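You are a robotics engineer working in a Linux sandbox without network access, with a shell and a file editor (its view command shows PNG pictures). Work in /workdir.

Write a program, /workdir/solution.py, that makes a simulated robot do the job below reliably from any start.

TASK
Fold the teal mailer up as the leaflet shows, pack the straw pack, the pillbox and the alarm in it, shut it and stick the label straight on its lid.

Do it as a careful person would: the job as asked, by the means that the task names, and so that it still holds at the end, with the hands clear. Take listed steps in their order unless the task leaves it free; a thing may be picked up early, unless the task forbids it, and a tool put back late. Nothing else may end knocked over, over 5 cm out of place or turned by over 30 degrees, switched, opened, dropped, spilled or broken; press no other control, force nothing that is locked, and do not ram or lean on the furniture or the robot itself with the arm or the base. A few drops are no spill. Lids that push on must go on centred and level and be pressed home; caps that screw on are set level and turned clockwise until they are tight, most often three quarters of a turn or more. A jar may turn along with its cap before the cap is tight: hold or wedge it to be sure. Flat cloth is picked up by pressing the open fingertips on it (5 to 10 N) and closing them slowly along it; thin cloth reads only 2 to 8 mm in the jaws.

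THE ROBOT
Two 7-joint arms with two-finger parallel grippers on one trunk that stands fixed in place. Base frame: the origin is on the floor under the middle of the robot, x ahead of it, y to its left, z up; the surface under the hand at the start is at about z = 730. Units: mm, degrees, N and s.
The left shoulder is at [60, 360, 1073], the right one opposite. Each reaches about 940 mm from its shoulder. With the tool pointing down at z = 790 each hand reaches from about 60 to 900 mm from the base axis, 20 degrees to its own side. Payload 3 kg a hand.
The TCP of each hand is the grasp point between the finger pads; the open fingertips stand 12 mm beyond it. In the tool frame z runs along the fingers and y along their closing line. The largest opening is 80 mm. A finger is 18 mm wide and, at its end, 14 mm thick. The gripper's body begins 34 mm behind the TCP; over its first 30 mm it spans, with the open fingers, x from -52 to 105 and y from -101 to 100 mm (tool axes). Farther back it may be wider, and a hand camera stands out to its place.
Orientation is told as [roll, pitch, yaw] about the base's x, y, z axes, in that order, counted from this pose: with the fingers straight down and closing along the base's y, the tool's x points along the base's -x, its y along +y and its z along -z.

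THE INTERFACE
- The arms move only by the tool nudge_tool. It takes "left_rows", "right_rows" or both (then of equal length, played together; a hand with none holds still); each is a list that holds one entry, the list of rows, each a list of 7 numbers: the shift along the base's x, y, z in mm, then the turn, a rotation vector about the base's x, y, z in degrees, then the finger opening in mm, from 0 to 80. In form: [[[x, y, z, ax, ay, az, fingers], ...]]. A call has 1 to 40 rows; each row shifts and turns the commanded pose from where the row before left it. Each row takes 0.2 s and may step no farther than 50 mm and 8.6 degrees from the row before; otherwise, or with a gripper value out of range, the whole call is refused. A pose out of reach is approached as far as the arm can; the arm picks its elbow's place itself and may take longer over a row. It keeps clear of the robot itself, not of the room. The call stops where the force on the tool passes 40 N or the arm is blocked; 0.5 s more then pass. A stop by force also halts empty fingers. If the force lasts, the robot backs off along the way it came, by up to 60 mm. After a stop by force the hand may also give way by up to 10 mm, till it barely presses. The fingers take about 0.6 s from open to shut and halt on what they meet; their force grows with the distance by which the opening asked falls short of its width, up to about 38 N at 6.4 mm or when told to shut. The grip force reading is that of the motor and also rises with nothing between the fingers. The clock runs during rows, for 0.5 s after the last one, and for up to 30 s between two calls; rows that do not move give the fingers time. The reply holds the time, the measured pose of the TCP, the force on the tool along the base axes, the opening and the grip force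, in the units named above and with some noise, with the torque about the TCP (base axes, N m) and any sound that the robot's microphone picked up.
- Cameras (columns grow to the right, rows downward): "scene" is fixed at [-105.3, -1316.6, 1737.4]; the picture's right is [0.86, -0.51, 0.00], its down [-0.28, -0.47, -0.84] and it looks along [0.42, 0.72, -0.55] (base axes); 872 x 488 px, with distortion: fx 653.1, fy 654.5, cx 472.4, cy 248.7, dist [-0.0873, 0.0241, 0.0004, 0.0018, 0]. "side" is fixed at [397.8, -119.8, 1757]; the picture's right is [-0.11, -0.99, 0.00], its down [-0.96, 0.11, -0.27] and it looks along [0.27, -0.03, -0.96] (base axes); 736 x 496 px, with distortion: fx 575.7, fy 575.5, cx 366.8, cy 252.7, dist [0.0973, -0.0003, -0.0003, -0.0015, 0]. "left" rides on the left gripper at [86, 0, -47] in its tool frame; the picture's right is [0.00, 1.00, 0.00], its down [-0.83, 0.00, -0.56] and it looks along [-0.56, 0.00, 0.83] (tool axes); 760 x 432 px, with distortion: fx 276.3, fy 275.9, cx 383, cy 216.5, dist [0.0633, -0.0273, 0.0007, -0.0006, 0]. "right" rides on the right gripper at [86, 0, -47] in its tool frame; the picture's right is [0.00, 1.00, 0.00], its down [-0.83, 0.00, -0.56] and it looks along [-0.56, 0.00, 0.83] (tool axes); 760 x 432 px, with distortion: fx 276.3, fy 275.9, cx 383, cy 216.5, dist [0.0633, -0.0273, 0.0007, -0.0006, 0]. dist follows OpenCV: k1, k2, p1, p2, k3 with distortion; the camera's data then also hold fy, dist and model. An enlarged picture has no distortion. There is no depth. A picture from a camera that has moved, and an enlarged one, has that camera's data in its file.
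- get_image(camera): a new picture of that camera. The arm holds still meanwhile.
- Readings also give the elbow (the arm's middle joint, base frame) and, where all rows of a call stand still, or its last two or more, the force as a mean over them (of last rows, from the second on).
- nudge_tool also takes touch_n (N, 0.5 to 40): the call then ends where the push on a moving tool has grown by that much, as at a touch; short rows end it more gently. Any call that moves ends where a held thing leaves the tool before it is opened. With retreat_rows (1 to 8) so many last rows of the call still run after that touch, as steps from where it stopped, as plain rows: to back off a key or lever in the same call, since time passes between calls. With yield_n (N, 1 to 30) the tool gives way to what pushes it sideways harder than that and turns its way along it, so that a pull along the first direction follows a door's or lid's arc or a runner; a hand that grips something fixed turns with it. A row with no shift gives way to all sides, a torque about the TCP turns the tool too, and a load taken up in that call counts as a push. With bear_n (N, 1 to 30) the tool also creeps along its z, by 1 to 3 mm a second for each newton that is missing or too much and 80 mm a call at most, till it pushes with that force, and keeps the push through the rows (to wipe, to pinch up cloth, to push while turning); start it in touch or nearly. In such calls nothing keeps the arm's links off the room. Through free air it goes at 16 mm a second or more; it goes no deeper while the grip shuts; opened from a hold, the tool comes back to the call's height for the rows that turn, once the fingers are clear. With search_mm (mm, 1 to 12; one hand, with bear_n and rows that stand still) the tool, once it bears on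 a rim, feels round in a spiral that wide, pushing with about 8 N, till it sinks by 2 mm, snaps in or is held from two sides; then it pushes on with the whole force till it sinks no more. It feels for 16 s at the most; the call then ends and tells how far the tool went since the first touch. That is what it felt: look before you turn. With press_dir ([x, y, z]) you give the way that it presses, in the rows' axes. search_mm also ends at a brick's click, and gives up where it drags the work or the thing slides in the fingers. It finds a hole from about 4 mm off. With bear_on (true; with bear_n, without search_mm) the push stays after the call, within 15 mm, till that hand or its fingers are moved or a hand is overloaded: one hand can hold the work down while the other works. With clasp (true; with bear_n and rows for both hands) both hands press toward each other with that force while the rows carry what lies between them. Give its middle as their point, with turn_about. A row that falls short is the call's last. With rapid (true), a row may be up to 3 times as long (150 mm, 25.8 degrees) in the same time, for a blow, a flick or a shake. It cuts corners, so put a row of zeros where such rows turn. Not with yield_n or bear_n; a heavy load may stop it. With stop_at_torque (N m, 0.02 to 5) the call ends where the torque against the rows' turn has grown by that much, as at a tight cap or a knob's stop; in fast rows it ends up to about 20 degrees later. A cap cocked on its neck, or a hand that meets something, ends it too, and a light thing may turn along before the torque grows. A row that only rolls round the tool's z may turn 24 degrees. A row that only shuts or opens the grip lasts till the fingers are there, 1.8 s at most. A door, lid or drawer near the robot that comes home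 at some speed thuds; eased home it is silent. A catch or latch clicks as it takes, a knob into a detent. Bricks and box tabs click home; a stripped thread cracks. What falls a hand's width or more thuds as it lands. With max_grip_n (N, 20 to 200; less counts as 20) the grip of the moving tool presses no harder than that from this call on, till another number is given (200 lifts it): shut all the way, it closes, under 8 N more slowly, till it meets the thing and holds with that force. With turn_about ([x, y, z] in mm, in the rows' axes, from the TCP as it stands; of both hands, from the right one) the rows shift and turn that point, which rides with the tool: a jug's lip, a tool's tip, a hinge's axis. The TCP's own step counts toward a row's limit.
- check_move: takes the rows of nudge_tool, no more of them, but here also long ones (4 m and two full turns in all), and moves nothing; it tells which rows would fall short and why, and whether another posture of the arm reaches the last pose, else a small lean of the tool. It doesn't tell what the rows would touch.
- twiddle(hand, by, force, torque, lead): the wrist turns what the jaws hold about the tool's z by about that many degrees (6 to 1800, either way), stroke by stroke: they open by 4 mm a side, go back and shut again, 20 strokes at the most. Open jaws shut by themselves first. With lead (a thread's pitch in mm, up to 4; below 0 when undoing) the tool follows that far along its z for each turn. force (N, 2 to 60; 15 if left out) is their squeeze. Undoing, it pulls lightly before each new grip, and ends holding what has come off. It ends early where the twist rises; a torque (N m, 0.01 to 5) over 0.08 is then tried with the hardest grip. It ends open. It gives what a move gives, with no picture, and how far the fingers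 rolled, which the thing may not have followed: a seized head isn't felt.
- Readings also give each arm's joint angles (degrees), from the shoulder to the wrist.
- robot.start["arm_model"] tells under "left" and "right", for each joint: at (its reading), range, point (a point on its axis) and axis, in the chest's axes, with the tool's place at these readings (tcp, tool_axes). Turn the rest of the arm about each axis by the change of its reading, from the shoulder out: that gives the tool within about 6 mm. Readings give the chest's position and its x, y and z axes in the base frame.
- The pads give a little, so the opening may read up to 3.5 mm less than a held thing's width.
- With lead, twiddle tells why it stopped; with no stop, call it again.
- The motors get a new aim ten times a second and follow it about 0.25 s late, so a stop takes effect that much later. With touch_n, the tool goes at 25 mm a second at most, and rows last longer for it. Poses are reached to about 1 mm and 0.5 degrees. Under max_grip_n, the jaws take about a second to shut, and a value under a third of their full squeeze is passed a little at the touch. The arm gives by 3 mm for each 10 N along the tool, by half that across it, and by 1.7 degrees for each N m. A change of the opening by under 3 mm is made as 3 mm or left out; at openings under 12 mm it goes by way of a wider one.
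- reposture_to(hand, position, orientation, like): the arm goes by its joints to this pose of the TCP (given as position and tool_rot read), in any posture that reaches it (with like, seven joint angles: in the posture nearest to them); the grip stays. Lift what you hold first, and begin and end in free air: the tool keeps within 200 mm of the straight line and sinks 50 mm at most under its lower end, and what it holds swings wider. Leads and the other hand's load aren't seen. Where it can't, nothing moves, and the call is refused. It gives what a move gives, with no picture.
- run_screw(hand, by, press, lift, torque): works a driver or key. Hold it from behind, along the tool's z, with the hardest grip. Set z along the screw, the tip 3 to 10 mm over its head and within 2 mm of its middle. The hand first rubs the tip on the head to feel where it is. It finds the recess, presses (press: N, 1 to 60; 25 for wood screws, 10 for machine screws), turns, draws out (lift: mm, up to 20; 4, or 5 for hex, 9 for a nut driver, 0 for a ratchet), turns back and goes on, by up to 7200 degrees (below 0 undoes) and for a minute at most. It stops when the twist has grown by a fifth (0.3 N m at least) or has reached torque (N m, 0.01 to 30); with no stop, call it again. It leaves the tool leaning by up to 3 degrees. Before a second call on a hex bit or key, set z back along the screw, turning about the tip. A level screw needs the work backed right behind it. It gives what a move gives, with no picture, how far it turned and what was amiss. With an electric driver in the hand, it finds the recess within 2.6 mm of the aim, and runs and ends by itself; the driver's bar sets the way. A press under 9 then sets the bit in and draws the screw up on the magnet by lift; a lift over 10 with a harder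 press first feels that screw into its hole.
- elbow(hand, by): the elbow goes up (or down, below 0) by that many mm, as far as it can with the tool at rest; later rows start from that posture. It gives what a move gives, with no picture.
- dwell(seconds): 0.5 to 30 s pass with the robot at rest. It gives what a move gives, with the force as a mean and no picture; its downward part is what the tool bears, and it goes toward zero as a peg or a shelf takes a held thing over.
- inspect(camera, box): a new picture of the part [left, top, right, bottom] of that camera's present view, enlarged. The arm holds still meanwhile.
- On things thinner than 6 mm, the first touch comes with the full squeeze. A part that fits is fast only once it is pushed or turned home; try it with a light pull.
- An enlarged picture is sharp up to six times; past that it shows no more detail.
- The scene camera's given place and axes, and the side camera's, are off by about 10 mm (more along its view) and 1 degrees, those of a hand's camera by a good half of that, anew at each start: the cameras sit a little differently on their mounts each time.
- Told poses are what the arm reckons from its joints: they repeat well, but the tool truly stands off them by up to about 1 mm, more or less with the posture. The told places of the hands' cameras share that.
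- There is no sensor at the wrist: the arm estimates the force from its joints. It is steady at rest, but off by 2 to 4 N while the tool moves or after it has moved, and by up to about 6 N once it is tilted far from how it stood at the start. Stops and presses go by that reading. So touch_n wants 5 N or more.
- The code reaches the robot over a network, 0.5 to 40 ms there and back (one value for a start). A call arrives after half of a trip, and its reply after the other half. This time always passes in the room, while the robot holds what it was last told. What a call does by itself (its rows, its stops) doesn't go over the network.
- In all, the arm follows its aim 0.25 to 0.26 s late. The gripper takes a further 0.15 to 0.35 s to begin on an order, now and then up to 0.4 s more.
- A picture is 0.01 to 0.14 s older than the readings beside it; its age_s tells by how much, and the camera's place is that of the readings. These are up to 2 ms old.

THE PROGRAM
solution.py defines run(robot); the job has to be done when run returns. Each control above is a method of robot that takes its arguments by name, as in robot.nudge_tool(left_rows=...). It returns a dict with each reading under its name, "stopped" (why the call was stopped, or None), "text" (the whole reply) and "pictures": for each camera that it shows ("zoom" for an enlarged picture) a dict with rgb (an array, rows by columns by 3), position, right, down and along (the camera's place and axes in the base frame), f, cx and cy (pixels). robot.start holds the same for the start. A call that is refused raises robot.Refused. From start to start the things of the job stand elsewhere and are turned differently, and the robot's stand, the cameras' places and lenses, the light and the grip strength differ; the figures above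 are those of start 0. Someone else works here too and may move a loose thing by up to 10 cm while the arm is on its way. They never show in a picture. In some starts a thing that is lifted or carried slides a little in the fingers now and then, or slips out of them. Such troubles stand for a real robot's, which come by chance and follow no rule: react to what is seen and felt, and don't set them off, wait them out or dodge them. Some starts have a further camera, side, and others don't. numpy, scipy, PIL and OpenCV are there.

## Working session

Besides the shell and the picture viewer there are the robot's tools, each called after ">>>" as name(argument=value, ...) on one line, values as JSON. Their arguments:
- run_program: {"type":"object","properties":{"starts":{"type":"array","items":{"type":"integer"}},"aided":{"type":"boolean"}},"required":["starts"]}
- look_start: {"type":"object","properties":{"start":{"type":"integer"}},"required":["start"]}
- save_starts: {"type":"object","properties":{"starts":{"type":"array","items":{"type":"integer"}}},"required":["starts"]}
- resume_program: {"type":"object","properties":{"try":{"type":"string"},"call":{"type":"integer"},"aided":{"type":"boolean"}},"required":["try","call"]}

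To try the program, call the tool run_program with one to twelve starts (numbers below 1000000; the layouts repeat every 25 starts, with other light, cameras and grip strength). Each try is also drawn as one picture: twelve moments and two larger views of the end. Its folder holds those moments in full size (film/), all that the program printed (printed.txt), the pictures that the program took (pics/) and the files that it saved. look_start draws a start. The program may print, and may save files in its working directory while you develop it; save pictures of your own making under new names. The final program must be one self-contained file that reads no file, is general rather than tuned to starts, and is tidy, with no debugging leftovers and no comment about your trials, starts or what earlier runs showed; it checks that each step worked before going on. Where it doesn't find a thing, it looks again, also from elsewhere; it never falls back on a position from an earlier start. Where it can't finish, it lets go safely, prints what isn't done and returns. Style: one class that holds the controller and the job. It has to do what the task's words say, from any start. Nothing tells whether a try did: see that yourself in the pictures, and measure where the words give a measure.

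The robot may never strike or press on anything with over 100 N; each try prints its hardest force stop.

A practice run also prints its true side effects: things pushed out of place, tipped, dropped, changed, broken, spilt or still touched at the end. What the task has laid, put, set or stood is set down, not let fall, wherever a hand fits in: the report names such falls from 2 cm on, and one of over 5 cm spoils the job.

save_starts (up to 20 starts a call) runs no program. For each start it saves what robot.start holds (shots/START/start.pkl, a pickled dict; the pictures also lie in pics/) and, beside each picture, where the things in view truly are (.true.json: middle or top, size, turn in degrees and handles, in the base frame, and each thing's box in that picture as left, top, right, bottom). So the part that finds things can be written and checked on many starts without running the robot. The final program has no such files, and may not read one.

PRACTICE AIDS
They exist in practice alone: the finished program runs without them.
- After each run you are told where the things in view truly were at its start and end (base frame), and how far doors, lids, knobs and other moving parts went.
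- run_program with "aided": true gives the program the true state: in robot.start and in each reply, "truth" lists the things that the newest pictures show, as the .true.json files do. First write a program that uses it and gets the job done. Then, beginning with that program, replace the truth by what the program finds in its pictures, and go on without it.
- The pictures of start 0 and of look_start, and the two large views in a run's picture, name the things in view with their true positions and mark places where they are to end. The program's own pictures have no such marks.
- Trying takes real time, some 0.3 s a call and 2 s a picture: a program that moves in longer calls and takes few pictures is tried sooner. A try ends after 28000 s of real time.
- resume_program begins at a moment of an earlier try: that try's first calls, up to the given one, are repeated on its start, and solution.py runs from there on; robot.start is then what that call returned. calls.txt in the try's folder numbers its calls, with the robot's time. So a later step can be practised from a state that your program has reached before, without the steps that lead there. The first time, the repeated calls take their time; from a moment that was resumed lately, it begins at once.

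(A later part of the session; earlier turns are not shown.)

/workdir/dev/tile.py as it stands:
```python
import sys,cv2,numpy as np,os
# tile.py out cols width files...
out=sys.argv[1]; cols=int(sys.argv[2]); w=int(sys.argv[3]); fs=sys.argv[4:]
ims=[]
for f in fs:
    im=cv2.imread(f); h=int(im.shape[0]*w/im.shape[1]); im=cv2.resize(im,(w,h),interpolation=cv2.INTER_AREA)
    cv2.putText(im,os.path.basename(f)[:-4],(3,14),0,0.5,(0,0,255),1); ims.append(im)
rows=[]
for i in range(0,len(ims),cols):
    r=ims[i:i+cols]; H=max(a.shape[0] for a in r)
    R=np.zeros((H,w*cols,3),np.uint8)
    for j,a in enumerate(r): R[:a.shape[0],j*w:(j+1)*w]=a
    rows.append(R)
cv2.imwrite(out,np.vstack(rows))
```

```bash
cd /workdir; python dev/tile.py pics/t.png 2 760 runs/056_start6/pics/417_right.png runs/056_start6/pics/418_zoom.png runs/056_start6/pics/420_right.png runs/056_start6/pics/422_right.png runs/056_start6/pics/423_zoom.png runs/056_start6/pics/425_right.png runs/056_start6/pics/426_zoom.png; cat runs/056_start6/printed.txt | tail -5; cat dev/post.py dev/arm.py dev/paths.py dev/model.py
```

```text
{'name': 'label', 'centre': [622.0, -354.0, 805.0], 'size': [55.0, 80.0, 0.0], 'yaw': -68.0, 'tilt': 0, 'foot_top_z': [805.0, 806.0]} {'name': 'label feeder', 'centre': [662.0, -338.0, 767.0], 'size': [120.0, 118.0, 75.0], 'yaw': -68.0, 'tilt': 0, 'foot_top_z': [730.0, 805.0]}
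import numpy as np, pickle
from scipy.spatial.transform import Rotation as Rot
class Arm:
    def __init__(s,start,hand):
        m=start['arm_model'][hand]; s.at=np.array(m['at']); s.lim=np.array(m['range']); ch=np.array(start['chest position'])
        s.pt=np.array(m['point'])+ch; a=np.array(m['axis']); s.ax=a/np.linalg.norm(a,axis=1)[:,None]; s.tcp=np.array(m['tcp'])+ch
        s.R=Rot.from_matrix(np.array(m['tool_axes']).T).as_matrix(); s.k=1 if hand=='right' else -1
        s.K=np.array([np.cross(np.eye(3),a) for a in s.ax])
    def fk(s,q):
        n=len(q); R=np.tile(np.eye(3),(n,1,1)); t=np.zeros((n,3)); P=[];A=[]
        for j in range(7):
            a=np.radians(q[:,j]-s.at[j])[:,None,None]; r=np.eye(3)+np.sin(a)*s.K[j]+(1-np.cos(a))*(s.K[j]@s.K[j])
            P.append(R@s.pt[j]+t); A.append(R@s.ax[j]); R=R@r; t=P[-1]-R@s.pt[j]
        return np.stack(P,1),np.stack(A,1),R@s.tcp+t,R@s.R
    def step(s,q,p,R,null=0):
        P,A,t,r=s.fk(q); e=np.c_[(p-t)/300,Rot.from_matrix(R@r.transpose(0,2,1)).as_rotvec()]
        J=np.concatenate([np.cross(A,t[:,None]-P)/300,A],2).transpose(0,2,1); Jt=J.transpose(0,2,1)
        d=np.degrees(Jt@np.linalg.solve(J@Jt+1e-5*np.eye(6),e[...,None]))[...,0]
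        return q+np.clip(d,-20,20)
    def track(s,q,path):
        _,_,t,r=s.fk(q[:1]); p0,R0=t[0],r[0]; out=[q]
        for p,R,*_ in path:
            a=Rot.from_matrix(R@R0.T).as_rotvec(); n=int(max(np.linalg.norm(p-p0)/12,np.linalg.norm(a)/.035))+1
            for i in range(1,n+1):
                q=s.step(q,p0+(p-p0)*i/n,Rot.from_rotvec(a*i/n).as_matrix()@R0)
                if i%4==0 or i==n: out.append(q)
            p0,R0=p,R
        return np.array(out)
    def family(s,q):
        q=np.array([q],float); _,_,t,R=s.fk(q); out=[q[0]]
        for sg in(1,-1):
            u=q.copy(); d=np.array([-1,0,1,0,0,0,0.])*sg
            for i in range(1,41):
                P,A,_,_=s.fk(u); J=np.c_[np.cross(A[0],t[0]-P[0])/300,A[0]].T; n=np.linalg.svd(J)[2][-1]; d=n*np.sign(n@d)
                u=s.step(u+4*d,t[0],R[0])
                if np.any(u<s.lim[:,0]+8) or np.any(u>s.lim[:,1]-8): break
                if i%3==0: out.append(s.step(u,t[0],R[0])[0])
        return np.array(sorted(out,key=lambda v:v[2]))
    def balls(s,q):
        P,A,t,R=s.fk(q); W=P[:,4]; d=s.k*A[:,4]; b=s.k*A[:,5]; z=R[:,:,2]; F=t-207*z
        c=[(P[:,3],75),(W-300*d,60),(W-230*d,60),(W-150*d+62*b,38),(W-80*d+78*b,40),(W+88*b,50),(W+40*b,52),(W-10*b,52),(F-40*z,48),(F+25*z,50),(F+90*z,47)]
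        return np.stack([x for x,_ in c],1),np.array([r for _,r in c])
def gaps(a,qa,b,qb):
    A,ra=a.balls(qa); B,rb=b.balls(qb)
    return (np.linalg.norm(A[:,None,:,None]-B[None,:,None],axis=-1)-ra[:,None]-rb).min((2,3))
def plan(a,qa,pa,b,qb,pb,obst=None,show=False):
    """worker a follows pa while holder b stands at the end of pb"""
    res=[]
    for arm,q,p in((a,qa,pa),(b,qb,pb)):
        F=arm.family(q); T=arm.track(F,p); m=np.minimum(T-arm.lim[:,0],arm.lim[:,1]-T).min((0,2))
        sc=np.minimum(3*m,60)-.15*np.abs(F[:,2]-10)-.1*np.abs(T[:,:,4]).max(0)
        ob=np.full(len(F),99.)
        if obst is not None:
            C,r=arm.balls(T.reshape(-1,7)); ob=(np.linalg.norm(C[:,:8,None]-obst,axis=-1)-r[:8,None]).min((1,2)).reshape(T.shape[:2]).min(0); sc+=np.minimum(ob,40)*2
        res.append((F,T,m,sc,ob))
    (Fa,Ta,ma,sa,oa),(Fb,Tb,mb,sb,ob)=res
    G=gaps(a,Ta.reshape(-1,7),b,Tb[-1]).reshape(len(Ta),len(Fa),len(Fb)).min(0)
    S=2*np.minimum(G,60)+sa[:,None]+sb; i,j=np.unravel_index(S.argmax(),S.shape)
    info=f'j3 {Fa[i,2]:.0f},{Fb[j,2]:.0f} gap {G[i,j]:.0f} lim {ma[i]:.0f},{mb[j]:.0f} obst {oa[i]:.0f},{ob[j]:.0f} j5 {Ta[:,i,4].min():.0f}..{Ta[:,i,4].max():.0f} j6min {Ta[:,i,5].min():.0f}'
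    if show: print(Fa[:,2].round(),'\n',G[:,j].round(),'\n',ma.round(),'\n',oa.round())
    return Fa[i],Fb[j],info
import numpy as np, pickle
from scipy.spatial.transform import Rotation as Rot
D=pickle.load(open('/workdir/shots/6/start.pkl','rb')); AM=D['arm_model']; CH=np.array(D['chest position'])
def fk(h,q):
    """joint points, axes, tcp, R in base frame"""
    m=AM[h]; R=np.eye(3); t=CH.copy(); P=[];Ax=[]
    for a0,p,ax,qi in zip(m['at'],m['point'],m['axis'],q):
        p=np.array(p); ax=np.array(ax)/np.linalg.norm(ax); P.append(R@p+t); Ax.append(R@ax)
        r=Rot.from_rotvec(ax*(qi-a0),degrees=True).as_matrix(); t=R@(p-r@p)+t; R=R@r
    return np.array(P),np.array(Ax),R@np.array(m['tcp'])+t,R@np.array(m['tool_axes']).T
def caps(h,q):
    P,A,t,R=fk(h,q); k=1 if h=='right' else -1; W=P[4]; d=k*A[4]; b=k*A[5]; z=R[:,2]; F=t-207*z
    return {'upper':(P[1],P[2],62),'elbow':(P[3]-50*A[3],P[3]+50*A[3],62),'fore':(W-330*d,W-230*d,58),'bar':(W-190*d+55*b,W+92*b,36),'bulge':(W+50*b,W+88*b,50),
            'j6':(W-10*b,W+40*b,50),'link6':(W,F,46),'j7':(F-40*z,F+90*z,47),'body':(t-72*z-70*R[:,1],t-72*z+70*R[:,1],31),'cam':(t-85*z+40*R[:,0],t-65*z+95*R[:,0],20)}
def seg(a,b,c,d):
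    u=np.linspace(0,1,12)[:,None]; p=a+u*(b-a); e=d-c; s=np.clip((p-c)@e/(e@e),0,1); return np.linalg.norm(p-c-s[:,None]*e,axis=1).min()
def gap(ql,qr,n=2):
    L,Rr=caps('left',ql),caps('right',qr)
    return sorted((round(seg(*a[:2],*b[:2])-a[2]-b[2]),i,j) for i,a in L.items() for j,b in Rr.items() if not(i in('body','cam') and j in('body','cam')))[:n]
def ik(h,p,R,q,j1=None):
    q=np.array(q,float)
    for it in range(200):
        P,A,t,r=fk(h,q); e=np.r_[(p-t)/300,Rot.from_matrix(R@r.T).as_rotvec()]; J=np.vstack([np.cross(A,t-P).T/300,A.T])
        if j1 is not None: e=np.r_[e,np.radians(j1-q[0])]; J=np.vstack([J,np.eye(7)[0]])
        if np.abs(e).max()<1e-4: return q
        dq=np.degrees(np.linalg.solve(J.T@J+1e-4*np.eye(7),J.T@e)); q+=dq*min(1,10/np.abs(dq).max())
if __name__=='__main__':
    l1=[56.6,25.2,-7.3,138.2,100.6,16.9,-137.7]; l2=[57.3,16.7,-10.4,144.2,96.5,20.3,-135.5]
    for r in([-17.3,17.1,45.8,154.9,12.6,-6.9,12.1],[14.8,23.7,21.1,148.1,16.1,-9.9,16.3],[26.0,24.3,11.9,146.6,18.9,-8.6,16.6],[42.0,25.7,-2.5,144.7,21.5,-5.5,18.0],[58.3,27.7,-17.7,143.6,22.3,-3.4,21.0]): print(gap(l1,r,3))
    for r in([16.3,27.4,22.9,145.7,30.2,-19.0,3.5],[29.0,28.4,12.8,143.3,37.8,-17.1,0.6],[50.9,29.4,-7.2,141.9,37.9,-11.2,6.4],[66.3,31.9,-21.3,141.3,40.9,-6.1,7.9]): print(gap(l2,r,3))
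from lib import *
import model
def P(p,R,g,pt): return (np.array(p,float)-R@np.array(pt,float),R,g)
def chk(tag,items,skip=(),lim=8,other=None):
    best={}
    for t,pose,A in items:
        for k,v in model.clear(pose,A,other).items():
            if any(k[0].startswith(a) and k[1]==b for a,b in skip): continue
            if v<best.get(k,(99,))[0]: best[k]=(v,t)
    print(tag,'; '.join(f'{a}/{b} {v:.0f}@{t}' for (a,b),(v,t) in sorted(best.items(),key=lambda kv:kv[1][0]) if v<lim))
def support(R,g,n,fingers=(1,-1),h=36):
    """finger point farthest along n (tool frame), up to h above the tip"""
    q=np.array([(a*x,s*(g/2+y),z) for x,y,z in((9,0,12.3),(9,14,12.3),(9+h/24,0,12.3-h),(9+h/24,14+h/3,12.3-h)) for a in(1,-1) for s in fingers])
    d=(q@R.T)@n; w=np.exp((d-d.max())/1.); return (q*w[:,None]).sum(0)/w.sum()
def ear(front,psi,r,z,R,g,fingers,h):
    k=1 if front else -1; c,s=cs(psi); d=np.array([c,k*s,0]); n=np.array([-s,k*c,0])
    pt=support(R,g,n,fingers,h); p=np.array([90,-k*52.5,0])+d*r-n*1.35; tcp=p-R@pt
    tip=min((tcp+R@np.array([0,f*(g/2+7),12.3]))[2] for f in fingers); tcp[2]+=z-tip
    return tcp,R,g
import numpy as np, cv2
from scipy.spatial import ConvexHull
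from scipy.spatial.transform import Rotation as Rot
def mir(p): return p+[(-x,y) for x,y in p[::-1]]
def miry(p): return p+[(x,-y) for x,y in p[::-1]]
PAN={'floor':(None,None,None,[(-93.3,-51.5),(93.3,-51.5),(93.3,51.5),(-93.3,51.5)]),
 'front wall':('floor',(0,-51.5),(0,-1),mir([(0,-103.4),(7,-106),(12,-114),(90,-114),(90,-51.5)])),
 'back wall':('floor',(0,51.5),(0,1),mir([(90,51.5),(90,114.5)])),
 'lid':('back wall',(0,114.5),(0,1),mir([(82.5,114.5),(82.5,214.4)])),
 'tuck flap':('lid',(0,214.4),(0,1),mir([(77.4,214.4),(77.5,248),(76,257),(70.5,265),(64,269.5),(56,271.3)]))}
EAR=[(90,55),(133.5,54.8),(137.5,59),(137.3,96.5),(112.5,111),(90,112.3)]
for n,s in(('left',-1),('right',1)):
    f=lambda p,k=1:[(s*x,k*y) for x,y in p]
    PAN[n+' front ear']=('front wall',(s*90,0),(s,0),f(EAR,-1)); PAN[n+' back ear']=('back wall',(s*90,0),(s,0),f(EAR))
    PAN[n+' outer wall']=('floor',(s*93.3,0),(s,0),f(miry([(93.3,53),(156.3,53)])))
    PAN[n+' wall top']=(n+' outer wall',(s*156.3,0),(s,0),f(miry([(156.3,49),(163,48.6)])))
    PAN[n+' inner wall']=(n+' wall top',(s*163,0),(s,0),f(miry([(163,48.6),(224.2,45.5),(224.2,10.7),(227.4,7.7)])))
    PAN[n+' lid wing']=('lid',(s*82,0),(s,0),f([(82,118),(91,118.8),(98.5,121.5),(109,128),(121,139.3),(128.5,148.5),(136,160),(136,189),(82,208.7)]))
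def samp(poly):
    p=np.array(poly,float); q=[]
    for a,b in zip(p,np.roll(p,-1,0)): q+=list(np.linspace(a,b,int(np.linalg.norm(b-a)/2)+2))
    lo,hi=p.min(0),p.max(0); c=p.astype('f4')
    q+=[(x,y) for x in np.arange(lo[0],hi[0],3) for y in np.arange(lo[1],hi[1],3) if cv2.pointPolygonTest(c,(float(x),float(y)),False)>0]
    q=np.array(q); return np.vstack([np.c_[q,np.full(len(q),z)] for z in(0,2.7)])
PTS={n:samp(v[3]) for n,v in PAN.items()}
def fk(A):
    T={}
    for n,(par,h,o,_) in PAN.items():
        if par is None: T[n]=(np.eye(3),np.zeros(3)); continue
        R=Rot.from_rotvec(np.cross([*o,0],[0,0,1])*A.get(n,0),degrees=True).as_matrix(); h=np.array([*h,1.35]); Rp,tp=T[par]
        T[n]=(Rp@R,Rp@(h-R@h)+tp)
    return T
def sym(p): return [(a*x,b*y,z) for x,y,z in p for a in(1,-1) for b in(1,-1)]
def parts(g):
    P={'body':sym([(15,95,-34),(20,101,-48),(22,101,-90),(31,30,-100),(20,95,-112)]),
       'nbox':[(x,y,z) for x in(-29,-52) for y in(-14,14) for z in(-45,-90)],
       'cam':[(x,y,z) for x,z in((101,-43),(75,-60),(114,-66),(90,-88)) for y in(-17,17)],
       'stalk':[(x,y,z) for x,z in((82,-70),(86,-82),(28,-92),(30,-104)) for y in(-8,8)],
       'wrist':[(46*np.cos(a),46*np.sin(a),z) for a in np.arange(0,6.28,.52) for z in(-105,-260)]}
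    for s in(1,-1): P['f+' if s>0 else 'f-']=[(a*x,s*(g/2+y),z) for x,y,z in((9,0,12.3),(9,14,12.3),(10.5,26,-24),(10.5,26,-40),(10.5,11,-40),(9,0,-8)) for a in(1,-1)]
    return {k:np.array(v,float) for k,v in P.items()}
def dense(v):
    h=ConvexHull(v); q=[]
    for s in h.simplices:
        for i,j in((0,1),(1,2),(0,2)): q+=list(np.linspace(v[s[i]],v[s[j]],int(np.linalg.norm(v[s[i]]-v[s[j]])/4)+2))
    return np.array(q)
_c={}
def hand(g):
    g=round(g)
    if g not in _c: _c[g]={k:(v,ConvexHull(v).equations,dense(v)) for k,v in parts(g).items()}
    return _c[g]
def clear(pose,A,other=None):
    """pose=(tcp,R,g) in the mailer frame -> {(part,panel):gap}"""
    p,R,g=pose; H=hand(g); T=fk(A); out={}
    for n,(Rp,tp) in T.items():
        q=(PTS[n]@Rp.T+tp-p)@R
        for k,(v,E,_) in H.items(): out[k,n]=(q@E[:,:3].T+E[:,3]).max(1).min()
    for k,(v,E,_) in H.items(): out[k,'table']=(v@R.T+p)[:,2].min()
    if other is not None:
        for k2,(_,_,d) in hand(other[2]).items():
            q=(d@other[1].T+other[0]-p)@R
            for k,(v,E,_) in H.items(): out[k,'other '+k2]=(q@E[:,:3].T+E[:,3]).max(1).min()
    return out
def report(tag,pose,A,other=None,lim=6):
    o=clear(pose,A,other); print(tag,'; '.join(f'{a}/{b} {v:.1f}' for (a,b),v in sorted(o.items(),key=lambda kv:kv[1]) if v<lim))
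def draw(A,poses,az=-60,el=25,size=420,scale=1.0,centre=(0,0,70)):
    a,e=np.radians([az,el]); v=np.array([np.cos(a)*np.cos(e),np.sin(a)*np.cos(e),np.sin(e)]); r=np.array([-np.sin(a),np.cos(a),0]); u=np.cross(v,r)
    im=np.full((size,size,3),255,np.uint8); pr=lambda q:np.c_[size/2+scale*((q-centre)@r),size/2-scale*((q-centre)@u)].astype(np.int32)
    F=[]
    for n,(Rp,tp) in fk(A).items():
        q=np.c_[PAN[n][3],np.full(len(PAN[n][3]),1.35)]@Rp.T+tp; F.append((q.mean(0)@v,pr(q),(150,150,40)))
    for p,R,g in poses:
        for k,(q,_,_) in hand(g).items(): q=q@R.T+p; F.append((q.mean(0)@v,cv2.convexHull(pr(q))[:,0],(60,60,200) if k[0]=='f' else(170,170,170)))
    for _,q,c in sorted(F,key=lambda f:f[0]):
        o=im.copy(); cv2.fillPoly(o,[q],c); im=cv2.addWeighted(im,.45,o,.55,0); cv2.polylines(im,[q],True,(0,0,0),1)
    return im
```

View /workdir/pics/t.png

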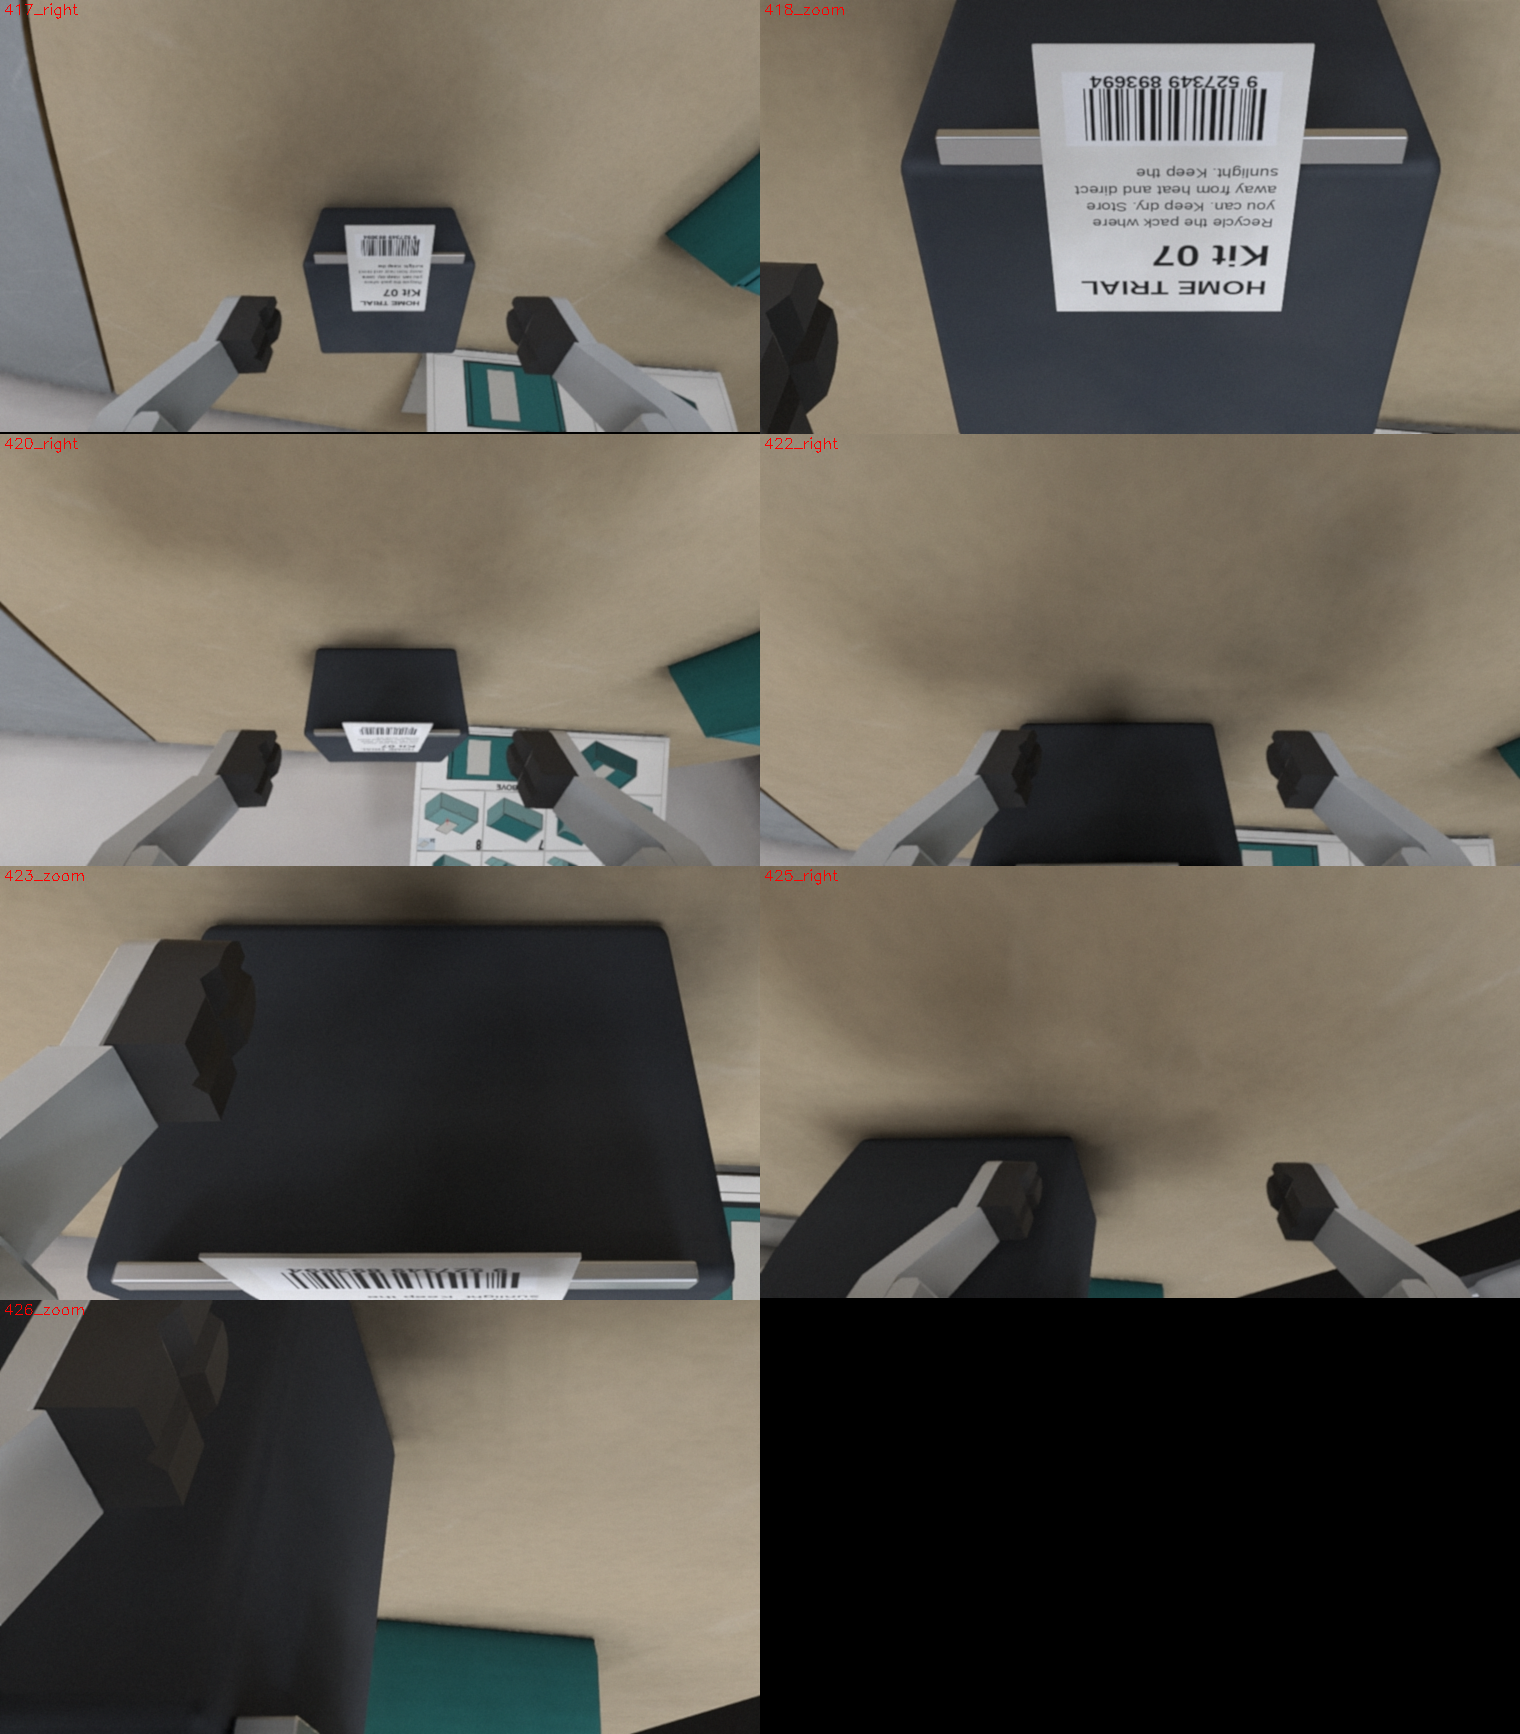

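```bash
cd /workdir; ls pics | head -80; python - <<'E'
import json,glob
for s in range(25):
    T={}
    for f in glob.glob(f'shots/{s}/pics/*.true.json'):
        d=json.load(open(f))
        for t in d['things']: T[t['name']]=t
        ks=[k for k in d if k!='things']
    if s==0: print(ks, [k for k in T]); 
    print(s,{k:T['label'].get(k) for k in T['label'] if k not in('name','box')} if 'label' in T else None)
E
```

```text
t.png
['time_s'] ['teal mailer', 'straw pack', 'teal mailer inside', 'pillbox', 'alarm', 'label', 'teal mailer left lid wing', 'teal mailer left inner wall', 'teal mailer left back ear', 'teal mailer front wall', 'teal mailer left front ear', 'teal mailer left wall top', 'teal mailer left outer wall', 'teal mailer right front ear', 'teal mailer lid', 'teal mailer right outer wall']
0 {'centre': [617.0, -499.0, 805.0], 'size': [55.0, 80.0, 0.0], 'yaw': -97.0, 'tilt': 0, 'foot_top_z': [805.0, 806.0]}
1 {'centre': [725.0, -372.0, 805.0], 'size': [55.0, 80.0, 0.0], 'yaw': -102.0, 'tilt': 0, 'foot_top_z': [805.0, 806.0]}
2 {'centre': [613.0, -456.0, 805.0], 'size': [55.0, 80.0, 0.0], 'yaw': -78.0, 'tilt': 0, 'foot_top_z': [805.0, 806.0]}
3 {'centre': [669.0, -275.0, 805.0], 'size': [55.0, 80.0, 0.0], 'yaw': -93.0, 'tilt': 0, 'foot_top_z': [805.0, 806.0]}
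4 {'centre': [605.0, -410.0, 805.0], 'size': [55.0, 80.0, 0.0], 'yaw': -98.0, 'tilt': 0, 'foot_top_z': [805.0, 806.0]}
5 {'centre': [660.0, -339.0, 805.0], 'size': [55.0, 80.0, 0.0], 'yaw': -106.0, 'tilt': 0, 'foot_top_z': [805.0, 806.0]}
6 {'centre': [622.0, -354.0, 805.0], 'size': [55.0, 80.0, 0.0], 'yaw': -68.0, 'tilt': 0, 'foot_top_z': [805.0, 806.0]}
7 {'centre': [631.0, -442.0, 805.0], 'size': [55.0, 80.0, 0.0], 'yaw': -120.0, 'tilt': 0, 'foot_top_z': [805.0, 806.0]}
8 {'centre': [738.0, -353.0, 805.0], 'size': [55.0, 80.0, 0.0], 'yaw': -72.0, 'tilt': 0, 'foot_top_z': [805.0, 806.0]}
9 {'centre': [570.0, -351.0, 805.0], 'size': [55.0, 80.0, 0.0], 'yaw': -102.0, 'tilt': 0, 'foot_top_z': [805.0, 806.0]}
10 {'centre': [815.0, -351.0, 805.0], 'size': [55.0, 80.0, 0.0], 'yaw': -69.0, 'tilt': 0, 'foot_top_z': [805.0, 806.0]}
11 {'centre': [789.0, -319.0, 805.0], 'size': [55.0, 80.0, 0.0], 'yaw': -95.0, 'tilt': 0, 'foot_top_z': [805.0, 806.0]}
12 {'centre': [573.0, -445.0, 805.0], 'size': [55.0, 80.0, 0.0], 'yaw': -95.0, 'tilt': 0, 'foot_top_z': [805.0, 806.0]}
13 {'centre': [709.0, -368.0, 805.0], 'size': [55.0, 80.0, 0.0], 'yaw': -95.0, 'tilt': 0, 'foot_top_z': [805.0, 806.0]}
14 {'centre': [841.0, -440.0, 805.0], 'size': [55.0, 80.0, 0.0], 'yaw': -112.0, 'tilt': 0, 'foot_top_z': [805.0, 806.0]}
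15 {'centre': [676.0, -501.0, 805.0], 'size': [55.0, 80.0, 0.0], 'yaw': -65.0, 'tilt': 0, 'foot_top_z': [805.0, 806.0]}
16 {'centre': [467.0, -302.0, 805.0], 'size': [55.0, 80.0, 0.0], 'yaw': -119.0, 'tilt': 0, 'foot_top_z': [805.0, 806.0]}
17 {'centre': [529.0, -496.0, 805.0], 'size': [55.0, 80.0, 0.0], 'yaw': -121.0, 'tilt': 0, 'foot_top_z': [805.0, 806.0]}
18 {'centre': [767.0, -469.0, 805.0], 'size': [55.0, 80.0, 0.0], 'yaw': -101.0, 'tilt': 0, 'foot_top_z': [805.0, 806.0]}
19 {'centre': [548.0, -455.0, 805.0], 'size': [55.0, 80.0, 0.0], 'yaw': -95.0, 'tilt': 0, 'foot_top_z': [805.0, 806.0]}
20 {'centre': [599.0, -314.0, 805.0], 'size': [55.0, 80.0, 0.0], 'yaw': -87.0, 'tilt': 0, 'foot_top_z': [805.0, 806.0]}
21 {'centre': [705.0, -344.0, 805.0], 'size': [55.0, 80.0, 0.0], 'yaw': -72.0, 'tilt': 0, 'foot_top_z': [805.0, 806.0]}
22 {'centre': [590.0, -566.0, 805.0], 'size': [55.0, 80.0, 0.0], 'yaw': -78.0, 'tilt': 0, 'foot_top_z': [805.0, 806.0]}
23 {'centre': [483.0, -383.0, 805.0], 'size': [55.0, 80.0, 0.0], 'yaw': -64.0, 'tilt': 0, 'foot_top_z': [805.0, 806.0]}
24 {'centre': [634.0, -439.0, 805.0], 'size': [55.0, 80.0, 0.0], 'yaw': -120.0, 'tilt': 0, 'foot_top_z': [805.0, 806.0]}
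```

View /workdir/start0/pics/000_side.png

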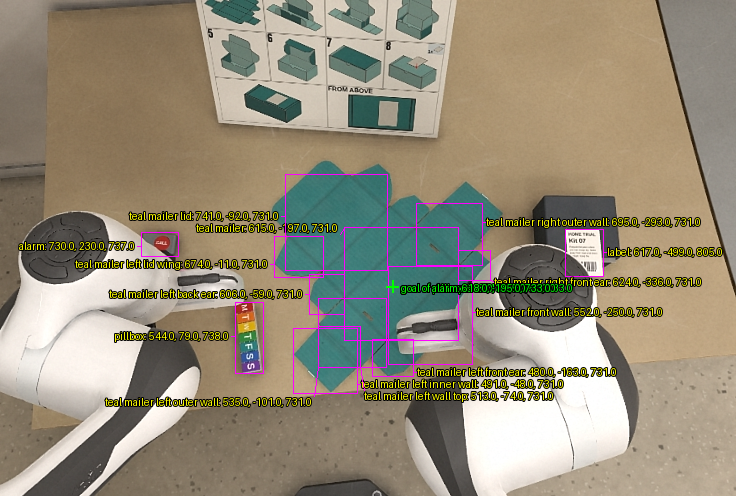

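```bash
cd /workdir; python - <<'E'
import json,glob,pickle,cv2,numpy as np
ims=[]
for s in range(25):
    D=pickle.load(open(f'shots/{s}/start.pkl','rb')); P=D['pictures']
    T={}
    for f in glob.glob(f'shots/{s}/pics/*.true.json'):
        for t in json.load(open(f))['things']: T[t['name']]=t
    L=[t for n,t in T.items() if 'leaf' in n]
    print(s,list(P),[(t['name'],t['centre'],t['size'],t['yaw']) for t in L])
    if 'side' in P: ims.append(cv2.resize(P['side']['rgb'][:,:,::-1],(490,330),interpolation=cv2.INTER_AREA)); cv2.putText(ims[-1],str(s),(5,20),0,.7,(0,0,255),2)
while len(ims)%4: ims.append(ims[0]*0)
cv2.imwrite('pics/t.png',np.vstack([np.hstack(ims[i:i+4]) for i in range(0,len(ims),4)]))
E
```

```text
0 ['scene', 'right', 'left', 'side'] []
1 ['scene', 'right', 'left', 'side'] []
2 ['scene', 'right', 'left', 'side'] []
3 ['scene', 'right', 'left', 'side'] []
4 ['scene', 'right', 'left', 'side'] []
5 ['scene', 'right', 'left', 'side'] []
6 ['scene', 'right', 'left', 'side'] []
7 ['scene', 'right', 'left', 'side'] []
8 ['scene', 'right', 'left', 'side'] []
9 ['scene', 'right', 'left', 'side'] []
10 ['scene', 'right', 'left', 'side'] []
11 ['scene', 'right', 'left', 'side'] []
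12 ['scene', 'right', 'left', 'side'] []
13 ['scene', 'right', 'left', 'side'] []
14 ['scene', 'right', 'left', 'side'] []
15 ['scene', 'right', 'left', 'side'] []
16 ['scene', 'right', 'left', 'side'] []
17 ['scene', 'right', 'left', 'side'] []
18 ['scene', 'right', 'left', 'side'] []
19 ['scene', 'right', 'left', 'side'] []
20 ['scene', 'right', 'left', 'side'] []
21 ['scene', 'right', 'left', 'side'] []
22 ['scene', 'right', 'left', 'side'] []
23 ['scene', 'right', 'left', 'side'] []
24 ['scene', 'right', 'left', 'side'] []
```

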